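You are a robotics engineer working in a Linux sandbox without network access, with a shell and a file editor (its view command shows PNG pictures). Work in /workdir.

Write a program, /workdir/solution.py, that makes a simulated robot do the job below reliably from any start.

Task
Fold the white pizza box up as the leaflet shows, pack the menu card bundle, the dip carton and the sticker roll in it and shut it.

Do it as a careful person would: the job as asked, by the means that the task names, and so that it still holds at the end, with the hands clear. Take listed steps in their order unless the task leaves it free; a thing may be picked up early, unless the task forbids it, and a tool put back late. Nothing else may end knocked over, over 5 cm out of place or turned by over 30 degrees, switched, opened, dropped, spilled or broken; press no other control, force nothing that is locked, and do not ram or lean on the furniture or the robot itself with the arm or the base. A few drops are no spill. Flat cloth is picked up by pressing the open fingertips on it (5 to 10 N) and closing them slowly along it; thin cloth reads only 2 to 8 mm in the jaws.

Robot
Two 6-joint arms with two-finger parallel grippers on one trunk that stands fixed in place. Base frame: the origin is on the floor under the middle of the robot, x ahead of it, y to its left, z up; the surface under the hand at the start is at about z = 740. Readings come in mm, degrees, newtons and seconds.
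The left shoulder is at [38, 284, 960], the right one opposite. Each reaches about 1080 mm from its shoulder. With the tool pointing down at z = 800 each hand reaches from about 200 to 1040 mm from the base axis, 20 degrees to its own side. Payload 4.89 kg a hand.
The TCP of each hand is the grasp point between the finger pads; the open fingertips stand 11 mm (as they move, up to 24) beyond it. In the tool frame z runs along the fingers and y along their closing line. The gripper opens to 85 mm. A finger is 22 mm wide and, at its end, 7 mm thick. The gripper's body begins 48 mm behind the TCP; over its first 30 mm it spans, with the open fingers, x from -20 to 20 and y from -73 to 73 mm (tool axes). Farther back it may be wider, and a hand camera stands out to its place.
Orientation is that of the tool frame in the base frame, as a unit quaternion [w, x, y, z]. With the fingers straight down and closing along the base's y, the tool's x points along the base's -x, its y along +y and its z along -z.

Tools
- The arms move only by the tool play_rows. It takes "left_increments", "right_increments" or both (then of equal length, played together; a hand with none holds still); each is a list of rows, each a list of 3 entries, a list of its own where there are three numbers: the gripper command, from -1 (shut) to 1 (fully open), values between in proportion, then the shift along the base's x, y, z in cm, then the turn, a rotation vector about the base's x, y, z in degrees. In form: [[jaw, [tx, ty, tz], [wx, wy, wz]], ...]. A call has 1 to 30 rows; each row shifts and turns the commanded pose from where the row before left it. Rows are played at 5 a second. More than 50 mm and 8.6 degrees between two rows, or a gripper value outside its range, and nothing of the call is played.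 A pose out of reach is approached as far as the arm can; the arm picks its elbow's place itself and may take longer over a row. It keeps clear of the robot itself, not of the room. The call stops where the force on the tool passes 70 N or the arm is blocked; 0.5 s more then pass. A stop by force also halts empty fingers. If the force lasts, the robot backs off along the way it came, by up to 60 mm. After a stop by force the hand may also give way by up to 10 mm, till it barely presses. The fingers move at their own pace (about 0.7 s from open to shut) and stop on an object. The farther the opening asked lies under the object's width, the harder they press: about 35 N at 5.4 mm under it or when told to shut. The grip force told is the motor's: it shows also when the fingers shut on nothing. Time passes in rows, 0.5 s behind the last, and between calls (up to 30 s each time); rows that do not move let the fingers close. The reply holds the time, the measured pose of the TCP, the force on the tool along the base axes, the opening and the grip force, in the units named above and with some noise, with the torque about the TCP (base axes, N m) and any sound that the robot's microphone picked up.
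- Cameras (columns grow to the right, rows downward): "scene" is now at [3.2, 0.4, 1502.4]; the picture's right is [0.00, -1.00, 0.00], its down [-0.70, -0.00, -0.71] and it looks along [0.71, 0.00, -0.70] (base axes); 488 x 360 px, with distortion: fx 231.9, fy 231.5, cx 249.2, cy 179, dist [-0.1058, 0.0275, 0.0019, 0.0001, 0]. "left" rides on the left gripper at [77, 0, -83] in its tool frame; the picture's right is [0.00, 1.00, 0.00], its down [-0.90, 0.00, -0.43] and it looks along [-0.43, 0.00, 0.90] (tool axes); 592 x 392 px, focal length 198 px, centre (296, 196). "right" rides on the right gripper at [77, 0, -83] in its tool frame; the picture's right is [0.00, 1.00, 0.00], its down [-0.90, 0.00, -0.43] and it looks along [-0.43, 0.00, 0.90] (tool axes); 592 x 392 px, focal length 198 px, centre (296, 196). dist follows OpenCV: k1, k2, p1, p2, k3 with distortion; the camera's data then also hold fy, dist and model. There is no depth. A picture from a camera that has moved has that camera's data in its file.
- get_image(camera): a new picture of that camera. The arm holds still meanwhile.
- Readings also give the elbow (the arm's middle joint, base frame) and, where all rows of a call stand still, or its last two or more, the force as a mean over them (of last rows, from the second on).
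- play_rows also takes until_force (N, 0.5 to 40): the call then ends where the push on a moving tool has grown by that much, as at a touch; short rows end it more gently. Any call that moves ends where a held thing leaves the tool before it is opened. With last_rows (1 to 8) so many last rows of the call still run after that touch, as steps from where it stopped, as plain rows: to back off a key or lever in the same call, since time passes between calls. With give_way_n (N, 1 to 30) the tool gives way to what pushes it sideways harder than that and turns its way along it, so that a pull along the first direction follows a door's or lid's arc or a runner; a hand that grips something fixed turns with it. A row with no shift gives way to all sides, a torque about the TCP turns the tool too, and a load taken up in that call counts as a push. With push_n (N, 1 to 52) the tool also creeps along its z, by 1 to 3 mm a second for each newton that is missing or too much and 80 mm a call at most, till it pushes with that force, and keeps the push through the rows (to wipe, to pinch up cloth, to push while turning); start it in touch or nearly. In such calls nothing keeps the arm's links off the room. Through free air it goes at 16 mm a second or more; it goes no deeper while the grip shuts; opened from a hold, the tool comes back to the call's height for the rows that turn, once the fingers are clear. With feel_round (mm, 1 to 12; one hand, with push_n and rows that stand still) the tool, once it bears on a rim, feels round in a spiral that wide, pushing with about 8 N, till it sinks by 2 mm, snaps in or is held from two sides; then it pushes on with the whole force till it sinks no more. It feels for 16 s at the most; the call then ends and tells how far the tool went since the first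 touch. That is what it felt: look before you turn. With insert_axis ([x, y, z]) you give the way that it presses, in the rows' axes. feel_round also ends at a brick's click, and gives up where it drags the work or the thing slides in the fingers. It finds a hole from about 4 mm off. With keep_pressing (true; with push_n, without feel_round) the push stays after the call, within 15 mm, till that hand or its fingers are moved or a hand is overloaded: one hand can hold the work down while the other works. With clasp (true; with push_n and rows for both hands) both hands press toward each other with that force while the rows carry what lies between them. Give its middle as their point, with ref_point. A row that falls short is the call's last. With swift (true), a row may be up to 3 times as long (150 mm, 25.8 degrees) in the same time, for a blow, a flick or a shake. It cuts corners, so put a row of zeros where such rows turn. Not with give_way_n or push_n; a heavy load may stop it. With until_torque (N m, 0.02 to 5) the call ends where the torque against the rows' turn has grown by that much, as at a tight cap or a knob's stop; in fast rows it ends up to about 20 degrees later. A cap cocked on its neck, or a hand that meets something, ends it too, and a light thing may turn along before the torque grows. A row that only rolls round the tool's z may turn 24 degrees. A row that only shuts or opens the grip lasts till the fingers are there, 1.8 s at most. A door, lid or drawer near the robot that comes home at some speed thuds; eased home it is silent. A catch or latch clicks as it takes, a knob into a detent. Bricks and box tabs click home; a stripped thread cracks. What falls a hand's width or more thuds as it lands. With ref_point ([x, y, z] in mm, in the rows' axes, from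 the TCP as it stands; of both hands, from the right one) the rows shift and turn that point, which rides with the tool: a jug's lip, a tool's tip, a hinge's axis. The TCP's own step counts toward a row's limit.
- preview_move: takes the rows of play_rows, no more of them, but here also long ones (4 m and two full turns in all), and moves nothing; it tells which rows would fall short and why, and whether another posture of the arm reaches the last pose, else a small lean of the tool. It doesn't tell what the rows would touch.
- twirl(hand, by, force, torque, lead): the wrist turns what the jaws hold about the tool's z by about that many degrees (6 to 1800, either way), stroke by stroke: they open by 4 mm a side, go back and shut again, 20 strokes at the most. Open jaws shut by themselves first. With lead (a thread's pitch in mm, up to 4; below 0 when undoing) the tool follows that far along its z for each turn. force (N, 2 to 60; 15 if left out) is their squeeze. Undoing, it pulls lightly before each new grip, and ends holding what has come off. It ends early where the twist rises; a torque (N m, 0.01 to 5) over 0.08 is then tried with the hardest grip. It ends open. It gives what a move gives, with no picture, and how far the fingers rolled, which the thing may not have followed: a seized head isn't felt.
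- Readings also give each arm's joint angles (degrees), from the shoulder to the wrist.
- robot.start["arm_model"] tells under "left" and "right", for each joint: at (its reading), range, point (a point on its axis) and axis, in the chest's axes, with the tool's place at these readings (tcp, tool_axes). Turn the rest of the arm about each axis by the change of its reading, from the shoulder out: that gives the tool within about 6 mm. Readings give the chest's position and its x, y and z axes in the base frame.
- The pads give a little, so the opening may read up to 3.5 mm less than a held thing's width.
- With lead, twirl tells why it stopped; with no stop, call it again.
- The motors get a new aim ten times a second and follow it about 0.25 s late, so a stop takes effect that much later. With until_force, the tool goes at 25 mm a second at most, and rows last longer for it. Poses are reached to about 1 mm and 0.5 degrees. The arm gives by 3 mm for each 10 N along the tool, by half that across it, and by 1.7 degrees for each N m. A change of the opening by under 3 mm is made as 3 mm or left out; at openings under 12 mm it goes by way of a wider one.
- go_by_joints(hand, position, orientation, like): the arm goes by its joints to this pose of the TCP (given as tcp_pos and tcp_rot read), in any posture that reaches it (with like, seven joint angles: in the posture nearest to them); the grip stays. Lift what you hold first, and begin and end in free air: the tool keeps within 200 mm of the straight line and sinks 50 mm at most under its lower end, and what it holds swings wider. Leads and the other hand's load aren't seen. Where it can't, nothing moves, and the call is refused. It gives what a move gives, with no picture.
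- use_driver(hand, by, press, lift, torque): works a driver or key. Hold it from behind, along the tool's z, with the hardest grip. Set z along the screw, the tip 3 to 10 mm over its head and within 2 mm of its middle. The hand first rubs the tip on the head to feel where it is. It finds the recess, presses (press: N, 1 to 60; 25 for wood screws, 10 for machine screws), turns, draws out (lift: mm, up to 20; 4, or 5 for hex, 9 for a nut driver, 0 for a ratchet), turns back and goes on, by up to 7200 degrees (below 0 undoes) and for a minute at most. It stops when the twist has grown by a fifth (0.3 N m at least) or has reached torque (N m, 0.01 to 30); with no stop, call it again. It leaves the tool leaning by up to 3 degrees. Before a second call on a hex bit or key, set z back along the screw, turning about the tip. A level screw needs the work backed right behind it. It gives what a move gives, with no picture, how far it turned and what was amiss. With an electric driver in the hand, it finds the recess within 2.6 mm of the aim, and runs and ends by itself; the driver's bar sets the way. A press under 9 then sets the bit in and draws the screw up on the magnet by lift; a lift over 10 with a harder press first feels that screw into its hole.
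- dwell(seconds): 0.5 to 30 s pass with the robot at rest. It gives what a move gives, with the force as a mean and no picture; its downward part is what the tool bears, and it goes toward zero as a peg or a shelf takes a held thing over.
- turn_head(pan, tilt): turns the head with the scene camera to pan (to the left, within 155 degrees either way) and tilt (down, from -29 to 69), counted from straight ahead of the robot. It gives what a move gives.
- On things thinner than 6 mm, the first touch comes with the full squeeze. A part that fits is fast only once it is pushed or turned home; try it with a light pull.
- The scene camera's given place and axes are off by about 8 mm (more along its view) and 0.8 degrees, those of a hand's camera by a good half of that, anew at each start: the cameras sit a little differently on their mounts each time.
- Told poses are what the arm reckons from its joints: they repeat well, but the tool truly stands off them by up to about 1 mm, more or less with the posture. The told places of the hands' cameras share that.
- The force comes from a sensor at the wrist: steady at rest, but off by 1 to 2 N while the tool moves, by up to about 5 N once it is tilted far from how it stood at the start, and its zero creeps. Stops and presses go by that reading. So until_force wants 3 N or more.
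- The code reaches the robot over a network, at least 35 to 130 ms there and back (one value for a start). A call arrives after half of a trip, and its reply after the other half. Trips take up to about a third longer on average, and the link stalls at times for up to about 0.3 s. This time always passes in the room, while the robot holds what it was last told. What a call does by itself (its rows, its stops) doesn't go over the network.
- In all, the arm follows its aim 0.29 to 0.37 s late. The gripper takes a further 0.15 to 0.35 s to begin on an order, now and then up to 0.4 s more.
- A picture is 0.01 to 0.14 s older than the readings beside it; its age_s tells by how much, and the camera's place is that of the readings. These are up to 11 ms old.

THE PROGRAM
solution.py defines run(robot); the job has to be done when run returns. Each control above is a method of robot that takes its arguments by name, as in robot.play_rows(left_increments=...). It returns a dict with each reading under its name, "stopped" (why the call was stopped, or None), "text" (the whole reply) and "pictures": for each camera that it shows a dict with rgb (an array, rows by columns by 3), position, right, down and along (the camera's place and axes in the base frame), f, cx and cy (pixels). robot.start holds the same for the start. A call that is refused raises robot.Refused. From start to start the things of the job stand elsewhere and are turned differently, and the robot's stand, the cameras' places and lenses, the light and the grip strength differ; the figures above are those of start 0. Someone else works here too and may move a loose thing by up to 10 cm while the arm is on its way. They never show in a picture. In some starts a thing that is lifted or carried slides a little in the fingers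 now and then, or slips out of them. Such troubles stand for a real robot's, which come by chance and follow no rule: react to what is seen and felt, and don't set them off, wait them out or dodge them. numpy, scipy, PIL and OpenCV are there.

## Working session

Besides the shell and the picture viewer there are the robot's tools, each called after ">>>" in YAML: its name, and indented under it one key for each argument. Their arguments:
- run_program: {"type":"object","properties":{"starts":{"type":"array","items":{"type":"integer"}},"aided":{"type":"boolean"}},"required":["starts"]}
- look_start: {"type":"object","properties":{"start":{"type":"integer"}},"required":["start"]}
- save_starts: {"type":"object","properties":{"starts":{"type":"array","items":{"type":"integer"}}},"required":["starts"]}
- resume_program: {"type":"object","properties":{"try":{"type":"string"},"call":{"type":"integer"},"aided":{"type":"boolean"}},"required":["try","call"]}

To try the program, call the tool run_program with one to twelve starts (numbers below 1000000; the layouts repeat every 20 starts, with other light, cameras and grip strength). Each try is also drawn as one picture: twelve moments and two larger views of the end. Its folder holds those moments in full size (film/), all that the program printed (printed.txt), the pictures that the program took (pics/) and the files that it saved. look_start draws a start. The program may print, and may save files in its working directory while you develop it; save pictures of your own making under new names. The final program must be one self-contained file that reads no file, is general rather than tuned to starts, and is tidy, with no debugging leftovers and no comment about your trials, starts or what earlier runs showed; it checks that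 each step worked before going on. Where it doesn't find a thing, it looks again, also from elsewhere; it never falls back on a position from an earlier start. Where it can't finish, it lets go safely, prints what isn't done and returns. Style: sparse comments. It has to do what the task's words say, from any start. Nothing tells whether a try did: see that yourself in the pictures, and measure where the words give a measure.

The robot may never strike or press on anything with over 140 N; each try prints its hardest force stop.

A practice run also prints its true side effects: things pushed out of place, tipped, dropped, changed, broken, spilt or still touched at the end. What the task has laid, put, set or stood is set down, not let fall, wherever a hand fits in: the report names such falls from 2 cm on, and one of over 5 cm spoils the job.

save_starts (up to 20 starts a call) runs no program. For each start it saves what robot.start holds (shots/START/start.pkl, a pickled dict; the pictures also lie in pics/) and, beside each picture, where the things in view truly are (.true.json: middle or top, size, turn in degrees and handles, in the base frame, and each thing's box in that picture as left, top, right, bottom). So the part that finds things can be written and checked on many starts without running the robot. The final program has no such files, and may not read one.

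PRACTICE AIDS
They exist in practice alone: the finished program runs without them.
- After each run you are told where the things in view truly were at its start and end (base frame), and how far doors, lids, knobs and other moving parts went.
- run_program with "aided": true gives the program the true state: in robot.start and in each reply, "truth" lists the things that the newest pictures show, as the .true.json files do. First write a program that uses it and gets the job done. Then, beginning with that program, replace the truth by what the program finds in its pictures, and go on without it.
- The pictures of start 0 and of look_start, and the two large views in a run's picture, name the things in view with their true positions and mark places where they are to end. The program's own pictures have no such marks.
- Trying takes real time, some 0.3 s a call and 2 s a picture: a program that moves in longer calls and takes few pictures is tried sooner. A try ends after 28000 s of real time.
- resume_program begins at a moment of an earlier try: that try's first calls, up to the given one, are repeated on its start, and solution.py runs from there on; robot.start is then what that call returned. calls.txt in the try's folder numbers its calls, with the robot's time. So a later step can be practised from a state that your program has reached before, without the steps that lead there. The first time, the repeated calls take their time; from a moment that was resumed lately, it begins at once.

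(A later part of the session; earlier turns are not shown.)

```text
truly, at the start (base frame, mm): white pizza box middle [673.0, -15.0, 741.0], turned -161.0 degrees; menu card bundle middle [745.0, 375.0, 749.0], turned 165.0 degrees; white pizza box inside top [673.0, -16.0, 743.0], turned -161.0 degrees; dip carton middle [649.0, -398.0, 752.0], turned 41.0 degrees; sticker roll middle [528.0, -243.0, 751.0], turned 63.0 degrees; white pizza box right lid wing middle [650.0, -270.0, 741.0], turned to 0.0 degrees (shut 90.0, open 0.0); white pizza box lid flap middle [781.0, -337.0, 741.0], turned to 0.0 degrees (shut 90.0, open 0.0); white pizza box lid middle [746.0, -234.0, 741.0], turned to 0.0 degrees (shut 90.0, open 0.0); white pizza box inner wall middle [616.0, 154.0, 741.0], turned to -0.0 degrees (shut 90.0, open 0.0); white pizza box wall top middle [626.0, 126.0, 741.0], turned to -0.0 degrees (shut 90.0, open 0.0); white pizza box left front ear middle [742.0, 133.0, 741.0], turned to -0.0 degrees (shut 90.0, open 0.0); white pizza box front wall middle [635.0, 98.0, 741.0], turned to -0.0 degrees (shut 90.0, open 0.0); white pizza box right back ear middle [603.0, -162.0, 741.0], turned to 0.0 degrees (shut 90.0, open 0.0); white pizza box left lid wing middle [845.0, -204.0, 741.0], turned to 0.0 degrees (shut 90.0, open 0.0); white pizza box back wall middle [710.0, -127.0, 741.0], turned to -0.0 degrees (shut 90.0, open 0.0); white pizza box right front ear middle [528.0, 61.0, 741.0], turned to -0.0 degrees (shut 90.0, open 0.0)
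truly, at the end (base frame, mm): white pizza box lid middle [661.0, 109.0, 797.0], turned to 90.5 degrees (shut 90.0, open 0.0); white pizza box wall top middle [658.0, 205.0, 795.0], turned to 89.1 degrees (shut 90.0, open 0.0); white pizza box lid flap middle [658.0, 196.0, 778.0], turned to 88.9 degrees (shut 90.0, open 0.0); white pizza box left side middle [748.0, 119.0, 768.0], turned to 89.2 degrees (shut 90.0, open 0.0); white pizza box inner wall middle [658.0, 201.0, 768.0], turned to 90.1 degrees (shut 90.0, open 0.0); white pizza box front wall middle [657.0, 208.0, 768.0], turned to 89.5 degrees (shut 90.0, open 0.0); white pizza box right lid wing middle [583.0, 110.0, 777.0], turned to 99.9 degrees (shut 90.0, open 0.0); white pizza box back wall middle [664.0, 24.0, 768.0], turned to 87.5 degrees (shut 90.0, open 0.0); white pizza box right side middle [574.0, 113.0, 768.0], turned to 89.2 degrees (shut 90.0, open 0.0); leaflet middle [979.0, 80.0, 873.0], turned -88.0 degrees
truly, parts that move: white pizza box right lid wing turns from 90 (shut) to 0 (open) degrees: 0 at the start, 0 to 170 on the way, 99.9 at the end; white pizza box lid flap turns from 90 (shut) to 0 (open) degrees: 0 at the start, 0 to 113.6 on the way, 88.9 at the end; white pizza box lid turns from 90 (shut) to 0 (open) degrees: 0 at the start, -2.5 to 90.5 on the way, 90.5 at the end; white pizza box inner wall turns from 90 (shut) to 0 (open) degrees: -0 at the start, -0 to 125.2 on the way, 90.1 at the end; white pizza box wall top turns from 90 (shut) to 0 (open) degrees: -0 at the start, -0.2 to 90.5 on the way, 89.1 at the end; white pizza box left front ear turns from 90 (shut) to 0 (open) degrees: -0 at the start, -35.7 to 149.1 on the way, 89.6 at the end; white pizza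 box front wall turns from 90 (shut) to 0 (open) degrees: -0 at the start, -0 to 90.5 on the way, 89.5 at the end; white pizza box right back ear turns from 90 (shut) to 0 (open) degrees: 0 at the start, -47.1 to 156.6 on the way, 89.4 at the end
The box is folded, packed and shut.

start 207: the program ran to its end; ended at 779 s after 382 calls; force stops 0; side effects: none; picture: runs/075_start207/film.png
truly, at the start (base frame, mm): white pizza box middle [731.0, -64.0, 741.0], turned -11.0 degrees; menu card bundle middle [671.0, 412.0, 749.0], turned -67.0 degrees; white pizza box inside top [732.0, -62.0, 743.0], turned -11.0 degrees; dip carton middle [558.0, -317.0, 752.0], turned -60.0 degrees; sticker roll middle [731.0, -372.0, 751.0], turned -7.0 degrees; white pizza box left lid wing middle [677.0, 187.0, 741.0], turned to 0.0 degrees (shut 90.0, open 0.0); white pizza box left back ear middle [644.0, 74.0, 741.0], turned to 0.0 degrees (shut 90.0, open 0.0); white pizza box inner wall middle [696.0, -238.0, 741.0], turned to -0.0 degrees (shut 90.0, open 0.0); white pizza box left front ear middle [597.0, -156.0, 741.0], turned to -0.0 degrees (shut 90.0, open 0.0); white pizza box lid middle [777.0, 163.0, 741.0], turned to 0.0 degrees (shut 90.0, open 0.0); white pizza box wall top middle [702.0, -209.0, 741.0], turned to -0.0 degrees (shut 90.0, open 0.0); white pizza box back wall middle [755.0, 52.0, 741.0], turned to -0.0 degrees (shut 90.0, open 0.0); white pizza box front wall middle [708.0, -180.0, 741.0], turned to -0.0 degrees (shut 90.0, open 0.0); white pizza box lid flap middle [799.0, 269.0, 741.0], turned to 0.0 degrees (shut 90.0, open 0.0); white pizza box left side middle [620.0, -41.0, 741.0], turned to 0.0 degrees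 (shut 90.0, open 0.0); white pizza box right lid wing middle [879.0, 146.0, 741.0], turned to 0.0 degrees (shut 90.0, open 0.0)
truly, at the end (base frame, mm): white pizza box lid middle [689.0, -70.0, 797.0], turned to 90.6 degrees (shut 90.0, open 0.0); white pizza box wall top middle [687.0, -166.0, 795.0], turned to 89.4 degrees (shut 90.0, open 0.0); white pizza box lid flap middle [687.0, -158.0, 778.0], turned to 88.8 degrees (shut 90.0, open 0.0); white pizza box right side middle [776.0, -80.0, 768.0], turned to 89.3 degrees (shut 90.0, open 0.0); white pizza box inner wall middle [687.0, -162.0, 768.0], turned to 89.8 degrees (shut 90.0, open 0.0); white pizza box front wall middle [687.0, -169.0, 768.0], turned to 89.5 degrees (shut 90.0, open 0.0); white pizza box left lid wing middle [611.0, -72.0, 777.0], turned to 99.3 degrees (shut 90.0, open 0.0); white pizza box back wall middle [692.0, 15.0, 768.0], turned to 87.5 degrees (shut 90.0, open 0.0); white pizza box left side middle [602.0, -75.0, 768.0], turned to 89.3 degrees (shut 90.0, open 0.0); leaflet middle [1050.0, -65.0, 873.0], turned -101.0 degrees
truly, parts that move: white pizza box left lid wing turns from 90 (shut) to 0 (open) degrees: 0 at the start, 0 to 169 on the way, 99.3 at the end; white pizza box left back ear turns from 90 (shut) to 0 (open) degrees: 0 at the start, -43.1 to 156.6 on the way, 89.4 at the end; white pizza box inner wall turns from 90 (shut) to 0 (open) degrees: -0 at the start, -0 to 125.7 on the way, 89.8 at the end; white pizza box left front ear turns from 90 (shut) to 0 (open) degrees: -0 at the start, -43.2 to 156.7 on the way, 89.6 at the end; white pizza box lid turns from 90 (shut) to 0 (open) degrees: 0 at the start, -2.5 to 90.6 on the way, 90.6 at the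 end; white pizza box wall top turns from 90 (shut) to 0 (open) degrees: -0 at the start, -0.4 to 90.7 on the way, 89.4 at the end; white pizza box back wall turns from 90 (shut) to 0 (open) degrees: -0 at the start, -0.3 to 90.5 on the way, 87.5 at the end; white pizza box front wall turns from 90 (shut) to 0 (open) degrees: -0 at the start, -0.4 to 90.5 on the way, 89.5 at the end
The box is folded, packed and shut.

start 208: the program ran to its end; ended at 823 s after 404 calls; force stops 0; side effects: none; picture: runs/075_start208/film.png
truly, at the start (base frame, mm): white pizza box middle [773.0, -269.0, 741.0], turned 33.0 degrees; menu card bundle middle [690.0, 278.0, 749.0], turned 90.0 degrees; white pizza box inside top [772.0, -268.0, 743.0], turned 33.0 degrees; dip carton middle [726.0, -578.0, 752.0], turned 171.0 degrees; sticker roll middle [587.0, -523.0, 751.0], turned -121.0 degrees; white pizza box lid flap middle [586.0, 14.0, 741.0], turned to 0.0 degrees (shut 90.0, open 0.0); white pizza box right lid wing middle [729.0, -17.0, 741.0], turned to 0.0 degrees (shut 90.0, open 0.0); white pizza box lid middle [646.0, -76.0, 741.0], turned to 0.0 degrees (shut 90.0, open 0.0); white pizza box left lid wing middle [558.0, -130.0, 741.0], turned to 0.0 degrees (shut 90.0, open 0.0); white pizza box right back ear middle [802.0, -109.0, 741.0], turned to 0.0 degrees (shut 90.0, open 0.0); white pizza box back wall middle [708.0, -171.0, 741.0], turned to -0.0 degrees (shut 90.0, open 0.0); white pizza box left back ear middle [614.0, -233.0, 741.0], turned to 0.0 degrees (shut 90.0, open 0.0); white pizza box left side middle [678.0, -332.0, 741.0], turned to 0.0 degrees (shut 90.0, open 0.0); white pizza box left front ear middle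 [743.0, -430.0, 741.0], turned to -0.0 degrees (shut 90.0, open 0.0); white pizza box right side middle [867.0, -207.0, 741.0], turned to -0.0 degrees (shut 90.0, open 0.0)
truly, at the end (base frame, mm): white pizza box lid middle [713.0, -173.0, 796.0], turned to 91.2 degrees (shut 90.0, open 0.0); white pizza box wall top middle [714.0, -268.0, 794.0], turned to 91.3 degrees (shut 90.0, open 0.0); white pizza box lid flap middle [714.0, -260.0, 776.0], turned to 88.3 degrees (shut 90.0, open 0.0); white pizza box right side middle [800.0, -178.0, 768.0], turned to 89.4 degrees (shut 90.0, open 0.0); white pizza box inner wall middle [714.0, -264.0, 768.0], turned to 88.0 degrees (shut 90.0, open 0.0); white pizza box front wall middle [715.0, -272.0, 768.0], turned to 89.5 degrees (shut 90.0, open 0.0); white pizza box left lid wing middle [634.0, -178.0, 776.0], turned to 99.5 degrees (shut 90.0, open 0.0); white pizza box left side middle [626.0, -181.0, 768.0], turned to 89.5 degrees (shut 90.0, open 0.0); white pizza box back wall middle [712.0, -87.0, 768.0], turned to 87.6 degrees (shut 90.0, open 0.0); leaflet middle [1100.0, -30.0, 873.0], turned -89.0 degrees
truly, parts that move: white pizza box lid flap turns from 90 (shut) to 0 (open) degrees: 0 at the start, 0 to 107.7 on the way, 88.3 at the end; white pizza box right lid wing turns from 90 (shut) to 0 (open) degrees: 0 at the start, 0 to 170.1 on the way, 99.9 at the end; white pizza box lid turns from 90 (shut) to 0 (open) degrees: 0 at the start, -2.2 to 91.2 on the way, 91.2 at the end; white pizza box left lid wing turns from 90 (shut) to 0 (open) degrees: 0 at the start, 0 to 169.4 on the way, 99.5 at the end; white pizza box right back ear turns from 90 (shut) to 0 (open) degrees: 0 at the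 start, -36.3 to 150.9 on the way, 89.4 at the end; white pizza box back wall turns from 90 (shut) to 0 (open) degrees: -0 at the start, -0.4 to 90.5 on the way, 87.6 at the end; white pizza box left back ear turns from 90 (shut) to 0 (open) degrees: 0 at the start, -38.7 to 156.1 on the way, 89.5 at the end; white pizza box left side turns from 90 (shut) to 0 (open) degrees: 0 at the start, 0 to 149.4 on the way, 89.5 at the end
The box is folded, packed and shut.

start 209: the program ran to its end; ended at 839 s after 414 calls; force stops 0; side effects: none; picture: runs/075_start209/film.png
truly, at the start (base frame, mm): white pizza box middle [697.0, 189.0, 741.0], turned -179.0 degrees; menu card bundle middle [703.0, 498.0, 749.0], turned 13.0 degrees; white pizza box inside top [697.0, 187.0, 743.0], turned -179.0 degrees; dip carton middle [840.0, -356.0, 752.0], turned 120.0 degrees; sticker roll middle [635.0, -256.0, 751.0], turned 156.0 degrees; white pizza box wall top middle [694.0, 337.0, 741.0], turned to -0.0 degrees (shut 90.0, open 0.0); white pizza box inner wall middle [693.0, 367.0, 741.0], turned to -0.0 degrees (shut 90.0, open 0.0); white pizza box front wall middle [694.0, 307.0, 741.0], turned to -0.0 degrees (shut 90.0, open 0.0); white pizza box left front ear middle [807.0, 309.0, 741.0], turned to -0.0 degrees (shut 90.0, open 0.0); white pizza box right front ear middle [581.0, 304.0, 741.0], turned to -0.0 degrees (shut 90.0, open 0.0); white pizza box left side middle [810.0, 191.0, 741.0], turned to 0.0 degrees (shut 90.0, open 0.0); white pizza box right side middle [583.0, 187.0, 741.0], turned to 0.0 degrees (shut 90.0, open 0.0); white pizza box back wall middle [699.0, 71.0, 741.0], turned to -0.0 degrees (shut 90.0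, open 0.0); white pizza box right lid wing middle [599.0, -48.0, 741.0], turned to 0.0 degrees (shut 90.0, open 0.0); white pizza box left back ear middle [812.0, 74.0, 741.0], turned to 0.0 degrees (shut 90.0, open 0.0); white pizza box lid flap middle [704.0, -150.0, 741.0], turned to 0.0 degrees (shut 90.0, open 0.0)
truly, at the end (base frame, mm): white pizza box lid middle [696.0, 70.0, 797.0], turned to 91.1 degrees (shut 90.0, open 0.0); white pizza box wall top middle [698.0, 166.0, 795.0], turned to 89.8 degrees (shut 90.0, open 0.0); white pizza box lid flap middle [697.0, 157.0, 777.0], turned to 88.4 degrees (shut 90.0, open 0.0); white pizza box left side middle [783.0, 75.0, 768.0], turned to 89.2 degrees (shut 90.0, open 0.0); white pizza box inner wall middle [698.0, 162.0, 768.0], turned to 89.4 degrees (shut 90.0, open 0.0); white pizza box front wall middle [698.0, 169.0, 768.0], turned to 89.5 degrees (shut 90.0, open 0.0); white pizza box right lid wing middle [618.0, 75.0, 776.0], turned to 99.9 degrees (shut 90.0, open 0.0); white pizza box right side middle [609.0, 79.0, 768.0], turned to 89.2 degrees (shut 90.0, open 0.0); white pizza box back wall middle [694.0, -16.0, 768.0], turned to 87.6 degrees (shut 90.0, open 0.0); leaflet middle [1018.0, 101.0, 873.0], turned -77.0 degrees
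truly, parts that move: white pizza box wall top turns from 90 (shut) to 0 (open) degrees: -0 at the start, -0.2 to 91.2 on the way, 89.8 at the end; white pizza box inner wall turns from 90 (shut) to 0 (open) degrees: -0 at the start, -0 to 123 on the way, 89.4 at the end; white pizza box front wall turns from 90 (shut) to 0 (open) degrees: -0 at the start, -0 to 90.6 on the way, 89.5 at the end; white pizza box left front ear turns from 90 (shut) to 0 (open) degrees: -0 at the start, -31.5 to 146.3 on the way, 89.6 at the end; white pizza box right front ear turns from 90 (shut) to 0 (open) degrees: -0 at the start, -48.1 to 156.9 on the way, 89.6 at the end; white pizza box left side turns from 90 (shut) to 0 (open) degrees: 0 at the start, 0 to 147.7 on the way, 89.2 at the end; white pizza box right side turns from 90 (shut) to 0 (open) degrees: 0 at the start, 0 to 151.8 on the way, 89.2 at the end; white pizza box back wall turns from 90 (shut) to 0 (open) degrees: -0 at the start, -0.3 to 90.5 on the way, 87.6 at the end
The box is folded, packed and shut.

start 210: the program ran to its end; ended at 768 s after 398 calls; force stops 1, the hardest at 70 N; side effects: none; picture: runs/075_start210/film.png
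truly, at the start (base frame, mm): white pizza box middle [618.0, -12.0, 741.0], turned -8.0 degrees; menu card bundle middle [730.0, 594.0, 749.0], turned -133.0 degrees; white pizza box inside top [618.0, -10.0, 743.0], turned -8.0 degrees; dip carton middle [531.0, -264.0, 752.0], turned 2.0 degrees; sticker roll middle [729.0, -266.0, 751.0], turned -100.0 degrees; white pizza box left lid wing middle [547.0, 234.0, 741.0], turned to 0.0 degrees (shut 90.0, open 0.0); white pizza box lid middle [649.0, 217.0, 741.0], turned to 0.0 degrees (shut 90.0, open 0.0); white pizza box left back ear middle [522.0, 120.0, 741.0], turned to 0.0 degrees (shut 90.0, open 0.0); white pizza box back wall middle [634.0, 105.0, 741.0], turned to -0.0 degrees (shut 90.0, open 0.0); white pizza box lid flap middle [663.0, 325.0, 741.0], turned to 0.0 degrees (shut 90.0, open 0.0); white pizza box right lid wing middle [751.0, 207.0, 741.0], turned to 0.0 degrees (shut 90.0, open 0.0); white pizza box inner wall middle [594.0, -188.0, 741.0], turned to -0.0 degrees (shut 90.0, open 0.0); white pizza box right front ear middle [714.0, -144.0, 741.0], turned to -0.0 degrees (shut 90.0, open 0.0); white pizza box left side middle [506.0, 3.0, 741.0], turned to 0.0 degrees (shut 90.0, open 0.0); white pizza box wall top middle [598.0, -159.0, 741.0], turned to -0.0 degrees (shut 90.0, open 0.0); white pizza box right back ear middle [746.0, 89.0, 741.0], turned to 0.0 degrees (shut 90.0, open 0.0)
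truly, at the end (base frame, mm): white pizza box lid middle [624.0, 32.0, 796.0], turned to 91.2 degrees (shut 90.0, open 0.0); white pizza box wall top middle [622.0, -64.0, 795.0], turned to 89.0 degrees (shut 90.0, open 0.0); white pizza box lid flap middle [622.0, -56.0, 776.0], turned to 88.4 degrees (shut 90.0, open 0.0); white pizza box right side middle [711.0, 23.0, 768.0], turned to 89.2 degrees (shut 90.0, open 0.0); white pizza box inner wall middle [622.0, -60.0, 768.0], turned to 90.2 degrees (shut 90.0, open 0.0); white pizza box front wall middle [622.0, -68.0, 768.0], turned to 89.5 degrees (shut 90.0, open 0.0); white pizza box left lid wing middle [545.0, 29.0, 776.0], turned to 99.0 degrees (shut 90.0, open 0.0); white pizza box left side middle [537.0, 26.0, 768.0], turned to 89.2 degrees (shut 90.0, open 0.0); white pizza box back wall middle [626.0, 117.0, 768.0], turned to 87.6 degrees (shut 90.0, open 0.0); leaflet middle [947.0, 13.0, 873.0], turned -79.0 degrees
truly, parts that move: white pizza box left lid wing turns from 90 (shut) to 0 (open) degrees: 0 at the start, 0 to 168.8 on the way, 99 at the end; white pizza box lid turns from 90 (shut) to 0 (open) degrees: 0 at the start, -2.3 to 91.2 on the way, 91.2 at the end; white pizza box left back ear turns from 90 (shut) to 0 (open) degrees: 0 at the start, -43.5 to 159.9 on the way, 89.4 at the end; white pizza box back wall turns from 90 (shut) to 0 (open) degrees: -0 at the start, -0.1 to 90.5 on the way, 87.6 at the end; white pizza box lid flap turns from 90 (shut) to 0 (open) degrees: 0 at the start, 0 to 107.9 on the way, 88.4 at the end; white pizza box right lid wing turns from 90 (shut) to 0 (open) degrees: 0 at the start, 0 to 171.1 on the way, 100.3 at the end; white pizza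 box inner wall turns from 90 (shut) to 0 (open) degrees: -0 at the start, -0 to 122.6 on the way, 90.2 at the end; white pizza box right front ear turns from 90 (shut) to 0 (open) degrees: -0 at the start, -37.1 to 146.7 on the way, 89.6 at the end
The box is folded, packed and shut.

start 211: the program ran to its end; ended at 775 s after 404 calls; force stops 1, the hardest at 70 N; side effects: none; picture: runs/075_start211/film.png
truly, at the start (base frame, mm): white pizza box middle [568.0, 61.0, 741.0], turned 179.0 degrees; menu card bundle middle [634.0, 334.0, 749.0], turned -88.0 degrees; white pizza box inside top [567.0, 60.0, 743.0], turned 179.0 degrees; dip carton middle [514.0, -486.0, 752.0], turned 146.0 degrees; sticker roll middle [571.0, -377.0, 751.0], turned 109.0 degrees; white pizza box wall top middle [569.0, 209.0, 741.0], turned to -0.0 degrees (shut 90.0, open 0.0); white pizza box front wall middle [569.0, 180.0, 741.0], turned to -0.0 degrees (shut 90.0, open 0.0); white pizza box inner wall middle [570.0, 239.0, 741.0], turned to -0.0 degrees (shut 90.0, open 0.0); white pizza box left front ear middle [682.0, 177.0, 741.0], turned to -0.0 degrees (shut 90.0, open 0.0); white pizza box right front ear middle [456.0, 180.0, 741.0], turned to -0.0 degrees (shut 90.0, open 0.0); white pizza box left side middle [681.0, 60.0, 741.0], turned to 0.0 degrees (shut 90.0, open 0.0); white pizza box lid flap middle [563.0, -278.0, 741.0], turned to 0.0 degrees (shut 90.0, open 0.0); white pizza box right side middle [454.0, 63.0, 741.0], turned to 0.0 degrees (shut 90.0, open 0.0); white pizza box back wall middle [566.0, -57.0, 741.0], turned to -0.0 degrees (shut 90.0, open 0.0); white pizza box left back ear middle [679.0, -58.0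, 741.0], turned to 0.0 degrees (shut 90.0, open 0.0); white pizza box left lid wing middle [667.0, -175.0, 741.0], turned to 0.0 degrees (shut 90.0, open 0.0)
truly, at the end (base frame, mm): white pizza box lid middle [518.0, 58.0, 797.0], turned to 90.7 degrees (shut 90.0, open 0.0); white pizza box wall top middle [518.0, 154.0, 795.0], turned to 85.7 degrees (shut 90.0, open 0.0); white pizza box lid flap middle [518.0, 146.0, 777.0], turned to 88.8 degrees (shut 90.0, open 0.0); white pizza box left side middle [604.0, 65.0, 768.0], turned to 89.1 degrees (shut 90.0, open 0.0); white pizza box inner wall middle [518.0, 150.0, 769.0], turned to 93.5 degrees (shut 90.0, open 0.0); white pizza box front wall middle [518.0, 157.0, 768.0], turned to 89.5 degrees (shut 90.0, open 0.0); white pizza box right lid wing middle [440.0, 62.0, 777.0], turned to 101.0 degrees (shut 90.0, open 0.0); white pizza box right side middle [431.0, 66.0, 768.0], turned to 89.1 degrees (shut 90.0, open 0.0); white pizza box back wall middle [517.0, -27.0, 768.0], turned to 87.6 degrees (shut 90.0, open 0.0); leaflet middle [944.0, -11.0, 873.0], turned -97.0 degrees
truly, parts that move: white pizza box wall top turns from 90 (shut) to 0 (open) degrees: -0 at the start, -0 to 85.9 on the way, 85.7 at the end; white pizza box front wall turns from 90 (shut) to 0 (open) degrees: -0 at the start, -0 to 90.5 on the way, 89.5 at the end; white pizza box inner wall turns from 90 (shut) to 0 (open) degrees: -0 at the start, -0 to 123.5 on the way, 93.5 at the end; white pizza box left front ear turns from 90 (shut) to 0 (open) degrees: -0 at the start, -44.7 to 153.4 on the way, 89.6 at the end; white pizza box right front ear turns from 90 (shut) to 0 (open) degrees: -0 at the start, -37.3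 to 154.8 on the way, 89.6 at the end; white pizza box left side turns from 90 (shut) to 0 (open) degrees: 0 at the start, 0 to 151 on the way, 89.1 at the end; white pizza box lid flap turns from 90 (shut) to 0 (open) degrees: 0 at the start, 0 to 113.1 on the way, 88.8 at the end; white pizza box right side turns from 90 (shut) to 0 (open) degrees: 0 at the start, 0 to 149.1 on the way, 89.1 at the end
The box is folded, packed and shut.
```

```bash
cd /workdir && ls runs/075_start200 runs/075_start200/film && ls runs/075_start200/pics | tail -30 && ls runs/075_start200/pics | wc -l && cat runs/075_start2*/printed.txt
```

```text
runs/075_start200:
calls.txt
film
film.png
pics
printed.txt
solution.py

runs/075_start200/film:
00_0s.png
01_39s.png
02_63s.png
03_99s.png
04_133s.png
05_190s.png
06_240s.png
07_334s.png
08_420s.png
09_580s.png
10_681s.png
11_781s.png
370_left.json
370_left.png
377_left.json
377_left.png
378_right.json
378_right.png
381_left.json
381_left.png
392_left.json
392_left.png
393_right.json
393_right.png
396_right.json
396_right.png
406_left.json
406_left.png
407_right.json
407_right.png
410_right.json
410_right.png
421_left.json
421_left.png
422_right.json
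422_right.png
428_left.json
428_left.png
445_left.json
445_left.png
446_right.json
446_right.png
132
The box is folded, packed and shut.
The box is folded, packed and shut.
The box is folded, packed and shut.
The box is folded, packed and shut.
The box is folded, packed and shut.
The box is folded, packed and shut.
The box is folded, packed and shut.
The box is folded, packed and shut.
The box is folded, packed and shut.
The box is folded, packed and shut.
The box is folded, packed and shut.
The box is folded, packed and shut.
```

View /workdir/runs/075_start211/film.png

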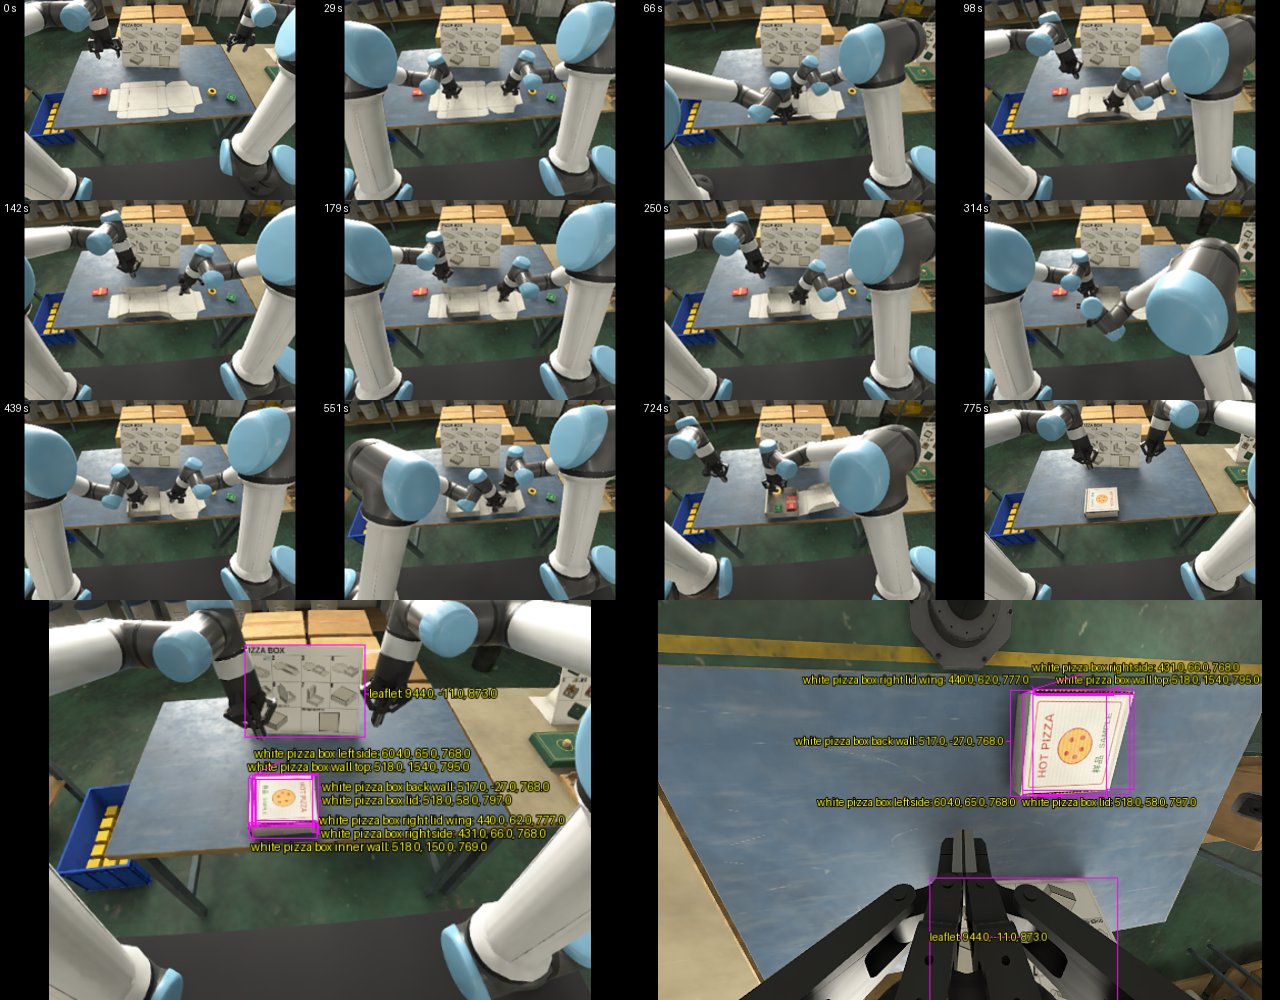

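```bash
cd /workdir && sed -n 330,860p solution.py
```

```text
        return points @ rot(Z, self.pose[2]).T + (*self.pose[:2], self.level)


def make_things():
    return [Thing("menu card bundle", (90, 54, 18), (335, 18), 0.25, (0, 52), 180),
            Thing("dip carton", (50, 50, 24), (85, 172), 0.18, (-38, -24), 90),
            Thing("sticker roll", (52, 52, 22), (33, 80), 0.33, (38, -24), 15)]


GOOD_FIT = 0.65
CELL = 8
GRID = np.stack(np.meshgrid(np.arange(0, 1400, CELL), np.arange(-1100, 1100, CELL), TABLE, indexing="ij"), -1)[:, :, 0]


def without_specks(mask, size):
    return cv2.morphologyEx(np.uint8(mask), cv2.MORPH_OPEN, np.ones((size, size)))


class View:
    """A picture from a hand's camera, with maps of how warm its pixels are beside the blue table."""

    BLUE = np.float32([92, 108, 125])
    FINGERS = np.array([(-32, 10), (32, 10), (45, 65), (95, 75), (290, 200), (-290, 200), (-95, 75), (-45, 65)])

    def __init__(self, rig, hand, mount):
        picture = rig.call("get_image", camera=hand)["pictures"][hand]
        self.hand, self.mount = hand, mount
        self.position = vec(*picture["position"])
        self.axes = np.array([picture[axis] for axis in ("right", "down", "along")], float)
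        self.focal, self.centre = picture["f"], vec(picture["cx"], picture["cy"])
        self.rgb = picture["rgb"].astype(np.float32)
        self.clear = self.unhidden(*rig.pose(other(hand)))
        relative = (self.rgb + 1) / self.table_colour()
        self.balanced = relative * self.BLUE
        red, green, blue = cv2.split(relative)
        self.table = (abs(red / blue - 1) < 0.2) & (abs(green / blue - 1) < 0.12) & (blue > 0.4) & self.clear
        warmth = red - np.maximum(green, (green + blue) / 2)
        tint = warmth / (red + 0.3)
        vivid = without_specks(red > 1.9 * blue, 4)
        foreign = (cv2.dilate(vivid, np.ones((3, 3))) > 0) | (red < 0.8)
        self.warmth = warmth * (1 - vivid)
        glaring = self.rgb.min(axis=2) > 205
        self.card = np.select([foreign, glaring], [-1, 1], np.clip((tint - 0.09) * 25, -1, 1)) * self.clear
        smooth = cv2.GaussianBlur(tint, (0, 0), 0.8)
        self.brown = cv2.morphologyEx(smooth, cv2.MORPH_TOPHAT, np.ones((9, 9))) * self.clear

    def table_colour(self):
        """The card can look bluish too, but it is far brighter."""
        red, green, blue = cv2.split(self.rgb)
        pixels = self.rgb[self.clear & (blue > 50) & (blue > 0.97 * green) & (blue > red) & (red < 155)]
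        return np.median(pixels, axis=0) if len(pixels) > 2000 else self.BLUE

    def unhidden(self, p, R):
        """Mask of what neither this hand's shut fingers nor the other hand cover."""
        mask = np.ones(self.rgb.shape[:2], np.uint8)
        cv2.fillPoly(mask, [np.int32(self.FINGERS + self.centre)], 0)
        balls = [(0, 0, z, np.clip(30 - 0.6 * z, 25, 62)) for z in range(20, -400, -25)]
        balls += [(x, 0, -97, 30) for x in (-45, 50, 80)]
        for *place, radius in balls:
            centre = p + R @ place
            depth = (centre - self.position) @ self.axes[2]
            if depth > radius + 10:
                corners = centre + radius * np.vstack([self.axes, -self.axes])
                cv2.fillConvexPoly(mask, cv2.convexHull(np.int32(self.project(corners))), 0)
        return mask > 0

    def project(self, points, mount=None):
        mount = self.mount if mount is None else mount
        local = ((points - self.position) @ self.axes.T - mount[:3]) @ rot(mount[3:])
        return np.clip(self.centre + self.focal * local[..., :2] / np.maximum(local[..., 2:], 1), -5000, 5000)

    def coloured(self, thing):
        hue, saturation, value = cv2.split(cv2.cvtColor(self.balanced, cv2.COLOR_RGB2HSV))
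        low, high = thing.hues
        strong = saturation > np.where(self.rgb.max(axis=2) > 240, 0.18, thing.saturation)
        return np.uint8(((hue - low) % 360 < (high - low) % 360) & strong & (value > 28) & self.clear)

    def sample(self, image, pixels):
        pixels = np.float32(pixels)
        flat = pixels.reshape(-1, 1, 2) if pixels.ndim == 2 else pixels
        return cv2.remap(np.float32(image), flat, None, cv2.INTER_LINEAR).reshape(pixels.shape[:-1])

    def silhouette(self, solids):
        mask = np.zeros(self.rgb.shape[:2], np.uint8)
        pixels = np.int32(16 * self.project(np.vstack(solids)))
        for corners in np.split(pixels, np.cumsum([len(solid) for solid in solids])[:-1]):
            cv2.fillConvexPoly(mask, cv2.convexHull(corners), 1, shift=4)
        return mask

    def overlap(self, image, solids):
        mask = self.silhouette(solids)
        return cv2.mean(image, mask)[0] * cv2.countNonZero(mask)

    def edges(self, box, reach):
        """Points on the box's outline: panel, flat place, pixel found and outward normal."""
        panels, flat, tangents = RIM
        here, ahead, above = (self.project(box.folded(panels, flat + d)) for d in (ZERO, tangents, Z))
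        normals = (ahead - here) @ [[0, 1], [-1, 0]]
        normals /= np.linalg.norm(normals, axis=1, keepdims=True) + 1e-9
        mask = self.silhouette(box.solids())
        normals *= np.where(self.sample(mask, here + 4 * normals) > 0.5, -1, 1)[:, None]
        flat = flat + np.sign(((above - here) * normals).sum(axis=1))[:, None] * Z * CARD / 2
        here = self.project(box.folded(panels, flat))
        steps = np.arange(-reach - 1, reach + 1.1, 0.5)
        across = here[:, None] + steps[:, None] * normals[:, None]
        inside = self.sample(mask, across)
        keep = (inside[:, steps >= 2].max(axis=1) < 0.5) & (self.sample(self.clear, across).min(axis=1) > 0.99)
        profile = self.sample(self.warmth, across)
        drop = np.maximum(profile[:, :-4] - profile[:, 4:], 0)
        near = abs(steps[2:-2] - steps[2:-2][drop.argmax(axis=1), None]) <= 1.5
        weight = near * drop ** 2 + 1e-12
        found = here + normals * (weight @ steps[2:-2] / weight.sum(axis=1))[:, None]
        sharp = keep & (drop.max(axis=1) > 0.06)
        return panels[sharp], flat[sharp], found[sharp], normals[sharp], keep.sum()


def climb(score, start, steps, halvings):
    """Pattern search for the best score."""
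    best, value = np.array(start, float), score(start)
    for scale in 0.5 ** np.arange(halvings + 1):
        for _ in range(15):
            before = value
            for step in np.vstack([np.diag(steps), -np.diag(steps)]) * scale:
                trial = score(best + step)
                if trial > value:
                    best, value = best + step, trial
            if value == before:
                break
    return best, value


def chart(views, images, height=0):
    """The sum of these maps of the pictures, laid out on the table's grid."""
    return sum(view.sample(image, view.project(GRID + height * Z)) for view, image in zip(views, images))


class Eyes:
    """Keeps the model of the box in step with what the hands' cameras show."""

    def __init__(self, rig):
        self.rig, self.box, self.latest = rig, None, []
        self.table_edge = 0
        self.mounts = {hand: np.zeros(6) for hand in HANDS}

    def views(self, hands):
        self.latest = [View(self.rig, hand, self.mounts[hand]) for hand in hands]
        return list(self.latest)

    def find_blank(self, views):
        """Match the flat outline against a map of the table; True if it stands out."""
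        card, half = np.clip(chart(views, [view.card for view in views]), -1, 1), 48
        best = (0,)
        for yaw in range(0, 360, 5):
            shape = np.zeros((2 * half + 1,) * 2, np.uint8)
            for solid in Box(0, 0, yaw).solids():
                cv2.fillConvexPoly(shape, cv2.convexHull(np.int32(np.round(solid[:, 1::-1] / CELL) + half)), 1)
            band = cv2.dilate(shape, np.ones((7, 7))) - shape
            match = cv2.matchTemplate(card, np.float32(shape / shape.sum() - band / band.sum()), cv2.TM_CCORR)
            i, j = np.unravel_index(match.argmax(), match.shape)
            best = max(best, (match.max(), *GRID[i + half, j + half, :2], yaw))
        self.box = Box(*best[1:]) if best[0] > 1 else None
        return self.box is not None

    def polish(self, views, names=(), reaches=(6, 4, 3), calibrate=False):
        """Fit the outline by least squares; returns the share of it that lies on edges."""
        box = self.box
        mounts = list(self.mounts.values()) if calibrate else []
        guess = np.concatenate([box.pose(), [box.angles[name] for name in names], np.zeros(6 * len(mounts))])
        spread = np.concatenate([[50, 50, 20], [8] * len(names), [3, 3, 5, 0.4, 0.4, 0.4] * len(mounts)])

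        def take(values):
            box.put(*values[:3])
            box.angles.update(zip(names, values[3:]))
            for mount, error in zip(mounts, values[3 + len(names):].reshape(-1, 6)):
                mount[:] = error

        def misses(values):
            take(values)
            return np.concatenate([((view.project(box.folded(panels, flat)) - found) * normals).sum(axis=1)
                                   for view, (panels, flat, found, normals, _) in zip(views, edges)])

        def residuals(values):
            miss = misses(values)
            return np.append(miss / np.sqrt(1 + abs(miss) / 0.7), (values - guess) / spread)

        values = np.concatenate([guess[:3 + len(names)], *mounts])
        for reach in reaches:
            edges = [view.edges(box, reach) for view in views]
            values = least_squares(residuals, values, x_scale=spread, max_nfev=12).x
            miss = misses(values)
        return (abs(miss) < 1.5).sum() / max(60, sum(edge[-1] for edge in edges))

    def agreement(self, views, names=()):
        """How much card the outline covers, and how brown the named panels' cut edges are."""
        solids = self.box.solids()
        score = sum(view.overlap(view.card, solids) for view in views)
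        for name in names:
            if name.endswith("ear"):
                top = self.box.folded(name, np.linspace(*PANELS[name][1][-2:], 12))
                score += sum(1500 * view.sample(view.brown, view.project(top)).mean() for view in views)
        return score

    def shift_to(self, views):
        def score(pose):
            self.box.put(*pose)
            return self.agreement(views)

        self.box.put(*climb(score, self.box.pose(), (12, 12, 3), 2)[0])

    def bend_to(self, views, names):
        angles, results = self.box.angles, []

        def score(name, angle):
            angles[name] = angle
            return self.agreement(views, [name])

        for start in ({name: angles[name] for name in names}, dict.fromkeys(names, 0), dict.fromkeys(names, 90)):
            angles.update(start)
            for name in 2 * names:
                low, high = -75 if name.endswith("ear") else -8, 89 if name in LID[:2] else 121
                rough = max(range(low, high, 8), key=lambda angle: score(name, angle))
                angles[name] = max(np.arange(rough - 6, rough + 7, 2.0), key=lambda angle: score(name, angle))
            results.append((self.agreement(views, names), len(results), dict(angles)))
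        angles.update(max(results)[2])

    def fit(self, views, names):
        for _ in range(3):
            before = self.box.origin
            if names:
                self.bend_to(views, names)
            self.shift_to(views)
            quality = self.polish(views, names)
            if quality > 0.8 and np.linalg.norm(self.box.origin - before) < 5:
                break
        return quality

    def look(self, hands, names=()):
        """Measure the box's place and the named creases anew; True if the model fits."""
        box, views, names = self.box, self.views(hands), list(names)
        before = best = (GOOD_FIT, box.pose(), dict(box.angles))

        def restore(state, shift=ZERO):
            box.put(*state[1] + shift)
            box.angles.update(state[2])

        for shift in (0, -30, 30, -65, 65, -100):
            restore(before, shift * rot(Z, before[1][2]) @ Y)
            quality = self.fit(views, names)
            if quality > best[0]:
                best = (quality, box.pose(), dict(box.angles))
            if quality > 0.85:
                break
        # An outline can fit fairly well with one crease far out, so each is also tried from other angles.
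        for name, angle in product(names, (0, 30, 60, 90)):
            if best[0] < 0.93 and abs(angle - best[2][name]) > 10 and not name.endswith("ear"):
                restore(best)
                box.angles[name] = angle
                quality = self.polish(views, names)
                if quality > best[0] + 0.03:
                    best = (quality, box.pose(), dict(box.angles))
        restore(best)
        return best is not before

    def find(self, thing, views, within=None):
        """Fit the thing's shape to patches of its colour, within that far of its last place; True if one fits."""
        colours = [view.coloured(thing) for view in views]
        evidence = [np.float32(1.2 * colour - 0.2 * view.clear - 0.8 * view.table)
                    for view, colour in zip(views, colours)]
        ground = [np.uint8(view.table | (view.silhouette(self.box.solids()) > colour) & view.clear)
                  for view, colour in zip(views, colours)]
        clear = [np.uint8(view.clear) for view in views]

        def total(images, grow=0):
            return sum(view.overlap(image, [thing.solid(grow)]) for view, image in zip(views, images))

        def score(pose):
            thing.pose, thing.level = pose, self.box.support(pose)
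            return total(evidence)

        patches = chart(views, colours, 0.7 * thing.size[2]) / np.maximum(chart(views, clear, 0.7 * thing.size[2]), 1)
        peaks = cv2.blur(patches, (7, 7)) - 2 * cv2.blur(patches, (19, 19))
        peaks[GRID[..., 0] < self.table_edge] = -2
        if within:
            peaks[np.linalg.norm(GRID[..., :2] - thing.pose[:2], axis=2) > within] = -2
        best = (0, thing.pose, thing.level)
        for _ in range(3):
            x, y, _ = GRID.reshape(-1, 3)[peaks.argmax()]
            peaks[np.hypot(GRID[..., 0] - x, GRID[..., 1] - y) < 60] = -1
            pose = max((vec(x, y, yaw) for yaw in range(0, thing.symmetry, 15)), key=score)
            pose, _ = climb(score, pose, (8, 8, 8 * (thing.symmetry >= 90)), 4)
            fill = score(pose) / max(total(clear), 250)
            alone = (total(ground, 16) - total(ground, 6)) / max(total(clear, 16) - total(clear, 6), 1)
            if fill > 0.25 and alone > 0.55 and fill + alone > best[0]:
                best = (fill + alone, pose, thing.level)
        thing.pose, thing.level = best[1:]
        return best[0] > 0


class Folder:
    """The steps of the leaflet. One hand holds the card down while the other folds."""

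    def __init__(self, rig, eyes, make_room):
        self.rig, self.eyes, self.box, self.make_room = rig, eyes, eyes.box, make_room
        self.lid_hand, self.front_hand = HANDS[::self.box.sign]
        self.firmness = 1

    def at(self, place, tilt=UPRIGHT, opening=0, corner=ZERO, roll=0):
        """Goal that puts a corner of the fingertips at a place in the box frame."""
        box = self.box
        tcp = vec(*place) - tilt @ (corner - finger_length(opening) * Z)
        return box.world(tcp), box.axes @ tilt @ rot(Z, roll) @ DOWN @ np.diag([1, box.sign, 1]), opening

    def travel(self, goals, height=145):
        self.rig.travel(goals, self.box.origin[2] + height, self.box.origin[2] + 90)

    def viewpoint(self, hand, clear_of=None, height=190):
        side, y = (1, 240) if hand == self.lid_hand else (-1, -30)
        if clear_of is not None:
            y = side * max(side * y, side * clear_of + 140)
        return in_reach(hand, self.at((35, y, max(height, self.box.height() + 45 * (side > 0))), lean(6, 10 * side)))

    def withdraw(self, first):
        for hand in (first, other(first)):
            self.rig.lift([hand], 40)
            beside = self.box.local(self.rig.tip(other(hand)))[1]
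            self.travel({hand: self.viewpoint(hand, beside)}, max(145, self.box.height() + 60))

    def inspect(self, names=(), height=190):
        """Look at the box with both hands; if it is not as expected, again from higher up."""
        for height, names in ((height, names), (290, dict.fromkeys([*names, *LID])), (330, list(PANELS)[1:])):
            try:
                self.travel({h: self.viewpoint(h, height=height) for h in HANDS}, self.box.height() + 70)
            except Trouble:
                self.rig.let_go()
                continue
            if self.eyes.look(HANDS, names):
                return
        raise Unfinished("the box cannot be made out")

    def step(self, what, action, names, done, packed=False):
        """Do the action and look, till the pictures show that it is done."""
        self.firmness = 1
        for _ in range(TRIES):
            if not packed:
                self.make_room()
            try:
                action()
            except Trouble as trouble:
                if "passed its limit" in str(trouble):
                    self.firmness = max(0.8, self.firmness - 0.1)
                self.rig.let_go()
            self.inspect(names, 250 if packed else 190)
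            if done():
                return
        raise Unfinished(what)

    def press(self, hand, place, tilt, newton, corner=ZERO, roll=0, height=145):
        """Come down on the card at that place and stay pressing."""
        rig, newton = self.rig, newton * self.firmness
        p, R, w = self.at(place, tilt, 0, corner, roll)
        self.travel({hand: (p + 20 * Z, R, w)}, height)
        if not rig.move({hand: [(p - 12 * Z, R, w)]}, step=3.3, until_force=3) or abs(rig.pose(hand)[0][2] - p[2]) > 9:
            raise Trouble("the card is not under the hand")
        # The arm stretches outward as it bears down; drawing back keeps the card in place.
        back = 0.07 * newton * inward(hand, p)
        rig.move({hand: [rig.shifted(hand, back * k) for k in (0.3, 0.6, 0.85, 1, 1)]},
                 push_n=newton, keep_pressing=True, insert_axis=[0, 0, -1])

    def glance(self, hand, names=()):
        """A look with one hand while the other holds the box."""
        held = self.rig.tip(other(hand))
        before = self.box.local(held)
        self.travel({hand: self.viewpoint(hand, before[1])})
        if not self.eyes.look([hand], names) or np.linalg.norm(self.box.local(held) - before) > 12:
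            raise Trouble("the box has moved")

    def hold(self, hand, place, tilt, newton, corner=ZERO, roll=0):
        worker = other(hand)
        self.travel({worker: self.viewpoint(worker, place[1])})
        self.press(hand, place, tilt, newton, corner, roll)
        self.glance(worker)

    def pry(self, hand, hinge, outward, length, roll, top=58):
        """Bite into a flat panel's edge and lever it up; it springs back to some 20 degrees."""
        rig, tilt = self.rig, rot(np.cross(Z, outward), 3)

        def edge(angle, bite, up):
            place = (vec(*hinge, 1.5 + up) + ((length - bite) * cosd(angle) + 1.5 * sind(angle)) * outward
                     + ((length - bite) * sind(angle) - 1.5 * cosd(angle)) * Z)
            return self.at(place, tilt, 0, -11 * outward, roll)

        def feel(bite):
            touched = rig.move({hand: [edge(0, bite, -7)]}, step=2.2, until_force=3)
            return rig.pose(hand)[0][2] - edge(0, bite, 0)[0][2] if touched else None

        self.travel({hand: edge(0, -7, 10)})
        level = feel(-7)
        if level is not None and level > -2:
            level = min(level, 1) - 2
        else:
            # No table under the finger: it has to come in above the table's edge, yet below the card's top.
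            rig.move({hand: [edge(0, -7, 10), edge(0, 34, 10)]})
            level = np.clip(feel(34) or 0, 1.5, 4.5) - 2.4
            rig.move({hand: [edge(0, 34, 10), edge(0, -7, 10), edge(0, -7, level)]})
        rig.move({hand: [edge(0, bite, level) for bite in np.linspace(-4, 11, 11)]})
        bite = 11 + np.clip((27 - rig.force(hand) @ self.box.axes @ outward) / 2.3, 0, 7)
        rig.move({hand: [edge(0, bite, level)]})
        rig.move({hand: [edge(a, bite - np.interp(a, [35, top], [0, 4]), level) for a in np.linspace(0, top, 11)[1:]]})
        rig.move({hand: [edge(0.8 * top, 0, level), edge(0.55 * top, -8, level)]})

    def sweep(self, hand, hinge, outward, length, roll, start, top, seconds, aside=ZERO):
        """Push a raised panel over and hold it: the crease keeps some 0.6 of that angle."""
        def face(angle, gap=0.0):
            depth = np.interp(angle, [30, 90], [18, 13])
            radius, drop = (length - depth, 0) if angle > 90 else (length, depth)
            place = (vec(*hinge, 1.5) + (radius * cosd(angle) + 1.5 * sind(angle) + gap) * outward
                     + (radius * sind(angle) - 1.5 * cosd(angle) - drop) * Z)
            place[2] = max(place[2], 4)
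            return self.at(place + aside * np.clip((angle - 60) / 50, 0, 1), UPRIGHT, 0, -11 * outward, roll)

        begin = face(start, length * (1 - cosd(start)) + 6)
        if np.linalg.norm(begin[0] - self.rig.aim[hand][0]) > 60:
            self.travel({hand: begin})
        angles = np.linspace(start, top, int((top - start) / 10) + 2)
        self.rig.move({hand: [begin] + [face(a, np.interp(a, [start, 80], [-3, 0])) for a in angles]})
        self.rig.wait(seconds)
        p, R, w = face(min(70, 0.45 * top), 8)
        self.rig.move({hand: [face(a) for a in np.linspace(top, min(top, 95), 4)[1:]] + [(p + 35 * Z, R, w)]})

    def fold(self, name, holder, spot, hinge, outward, length, top, enough, roll=0, aside=ZERO):
        worker, angles = other(holder), self.box.angles
        extra = iter((0, 8))

        def action():
            self.hold(holder, (*spot, 3), lean(0, 25 if holder == self.lid_hand else -25), 50)
            start = min(angles[name], 60)
            if start < 18:
                self.pry(worker, hinge, outward, length, roll)
            more = next(extra, 14) if start >= 60 else 0
            self.sweep(worker, hinge, outward, length, roll, max(start, 22), min(top + more, 180), 6, aside)
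            self.withdraw(worker)

        ears = [ear for ear, (parent, _) in PANELS.items() if parent == name]
        self.step(f"the {name} is not folded", action, [name, *ears], lambda: angles[name] >= enough)

    def sides(self):
        for word, s in SIDES:
            self.fold(f"{word} side", self.lid_hand, (-45 * s, 25), (86.5 * s, 20), s * X, 53.5, 160, 84, aside=-55 * Y)

    def ear(self, side, end, wall):
        up, inside = vec(side * cosd(wall), 0, sind(wall)), vec(-side * sind(wall), 0, cosd(wall))

        def face(angle, radius=44, height=9):
            along = end * Y * cosd(angle) + inside * sind(angle)
            normal = end * Y * sind(angle) - inside * cosd(angle)
            level = vec(*normal[:2], 0) / np.linalg.norm(normal[:2])
            place = vec(side * 86.5, end * 88.2, 1.5) + height * up + radius * along + 1.5 * normal
            return self.at(place + level * (11 * abs(level[0]) + 9 * abs(level[1])))

        hand = self.front_hand
        self.travel({hand: face(-45, 40, 20)}, 95)
        self.rig.move({hand: [face(a, 44, np.interp(a, [0, 90], [20, 9])) for a in np.linspace(-25, 155, 14)]})
        self.rig.wait(2)
        self.rig.move({hand: [face(a) for a in (135, 115, 95, 75, 62)]})
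        self.rig.lift([hand], 60)

    def ears(self):
        angles = self.box.angles
        ears = {f"{word} {which} ear": (s, end, f"{word} side")
                for word, s in SIDES for which, end in (("front", -1), ("back", 1))}

        def action():
            self.hold(self.lid_hand, (0, 215, 3), lean(0, 15), 30, roll=-90)
            for name, (s, end, wall) in ears.items():
                if angles[name] < 70:
                    self.ear(s, end, angles[wall])
            self.withdraw(self.front_hand)

        self.step("the ears are not folded in", action, [*ears, *WALLS],
                  lambda: min(angles[name] for name in ears) >= 70)

    def curl_front(self):
        """Raise the front panels and push them over, so that they stay curled inward."""
        rig, hand, angles = self.rig, self.front_hand, self.box.angles

        def finger(*path):
            return [self.at((0, y, z), corner=11 * Y, roll=90) for y, z in path]

        if sum(angles[name] for name in CHAIN) < 15:
            self.pry(hand, (0, -148), -Y, 53.5, 90, top=60)
        else:
            self.travel({hand: finger((-215, 4))[0]})
        rig.move({hand: finger((-206, 4), (-196, 4), (-190, 14), (-183, 26), (-174, 38), (-163, 50), (-150, 60),
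                               (-135, 68), (-120, 73), (-105, 76), (-90, 77), (-75, 77), (-60, 73))})
        rig.wait(4)
        rig.move({hand: finger((-90, 80), (-120, 88), (-150, 100))})
        angles.update(zip(CHAIN, (43, 1, 38)))
        self.glance(hand, CHAIN)
        if sum(angles[name] for name in CHAIN) < 45:
            raise Trouble("the front panels have not curled")

    def roll_front_in(self):
        """Pinch the front wall double over the ears, and press its tabs home from above."""
        rig, hand, helper, angles, x = self.rig, self.front_hand, self.lid_hand, self.box.angles, 45

        def straddle(y, z, tilt, opening):
            return self.at((x, y, z), lean(0, -tilt), opening, -opening / 2 * Y)

        def pinch(z, *openings):
            rig.move({hand: [self.at((x, -88, z), opening=opening) for opening in openings]})

        self.hold(helper, (0, 50, 3), lean(0, 25), 48)
        if angles["front wall"] < 30:
            self.curl_front()
        # The outer finger stands the front wall up, the inner one lays the inner wall over.
        self.travel({hand: straddle(-212, 27, 40, 50)}, 135)
        way = [straddle(*key) for key in (
            (-165, 38, 40, 50), (-135, 42, 40, 50), (-115, 44, 40, 50), (-96, 45, 40, 50),
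            (-95, 45, 28, 46), (-95, 43, 16, 40), (-95, 39, 7, 34), (-95, 32, 0, 30))]
        for goal in way:
            rig.move({hand: [goal]}, step=15)
        pinch(28, 20, 20, 20, 20, 0, 0, 0, 0)
        if rig.reading[hand + "_width"] > 26:
            rig.move({hand: [(p, R, 70) for p, R, _ in way[:0:-1]]}, step=15)
            return self.withdraw(hand)
        pinch(18, 0)
        pinch(18, 16, 16, 16, 16)
        pinch(12, 16)
        rig.grip(hand, 10)
        rig.lift([helper], 40)
        beside = self.at((-70, 10, 85), lean(-35, 12), corner=-11 * X)
```

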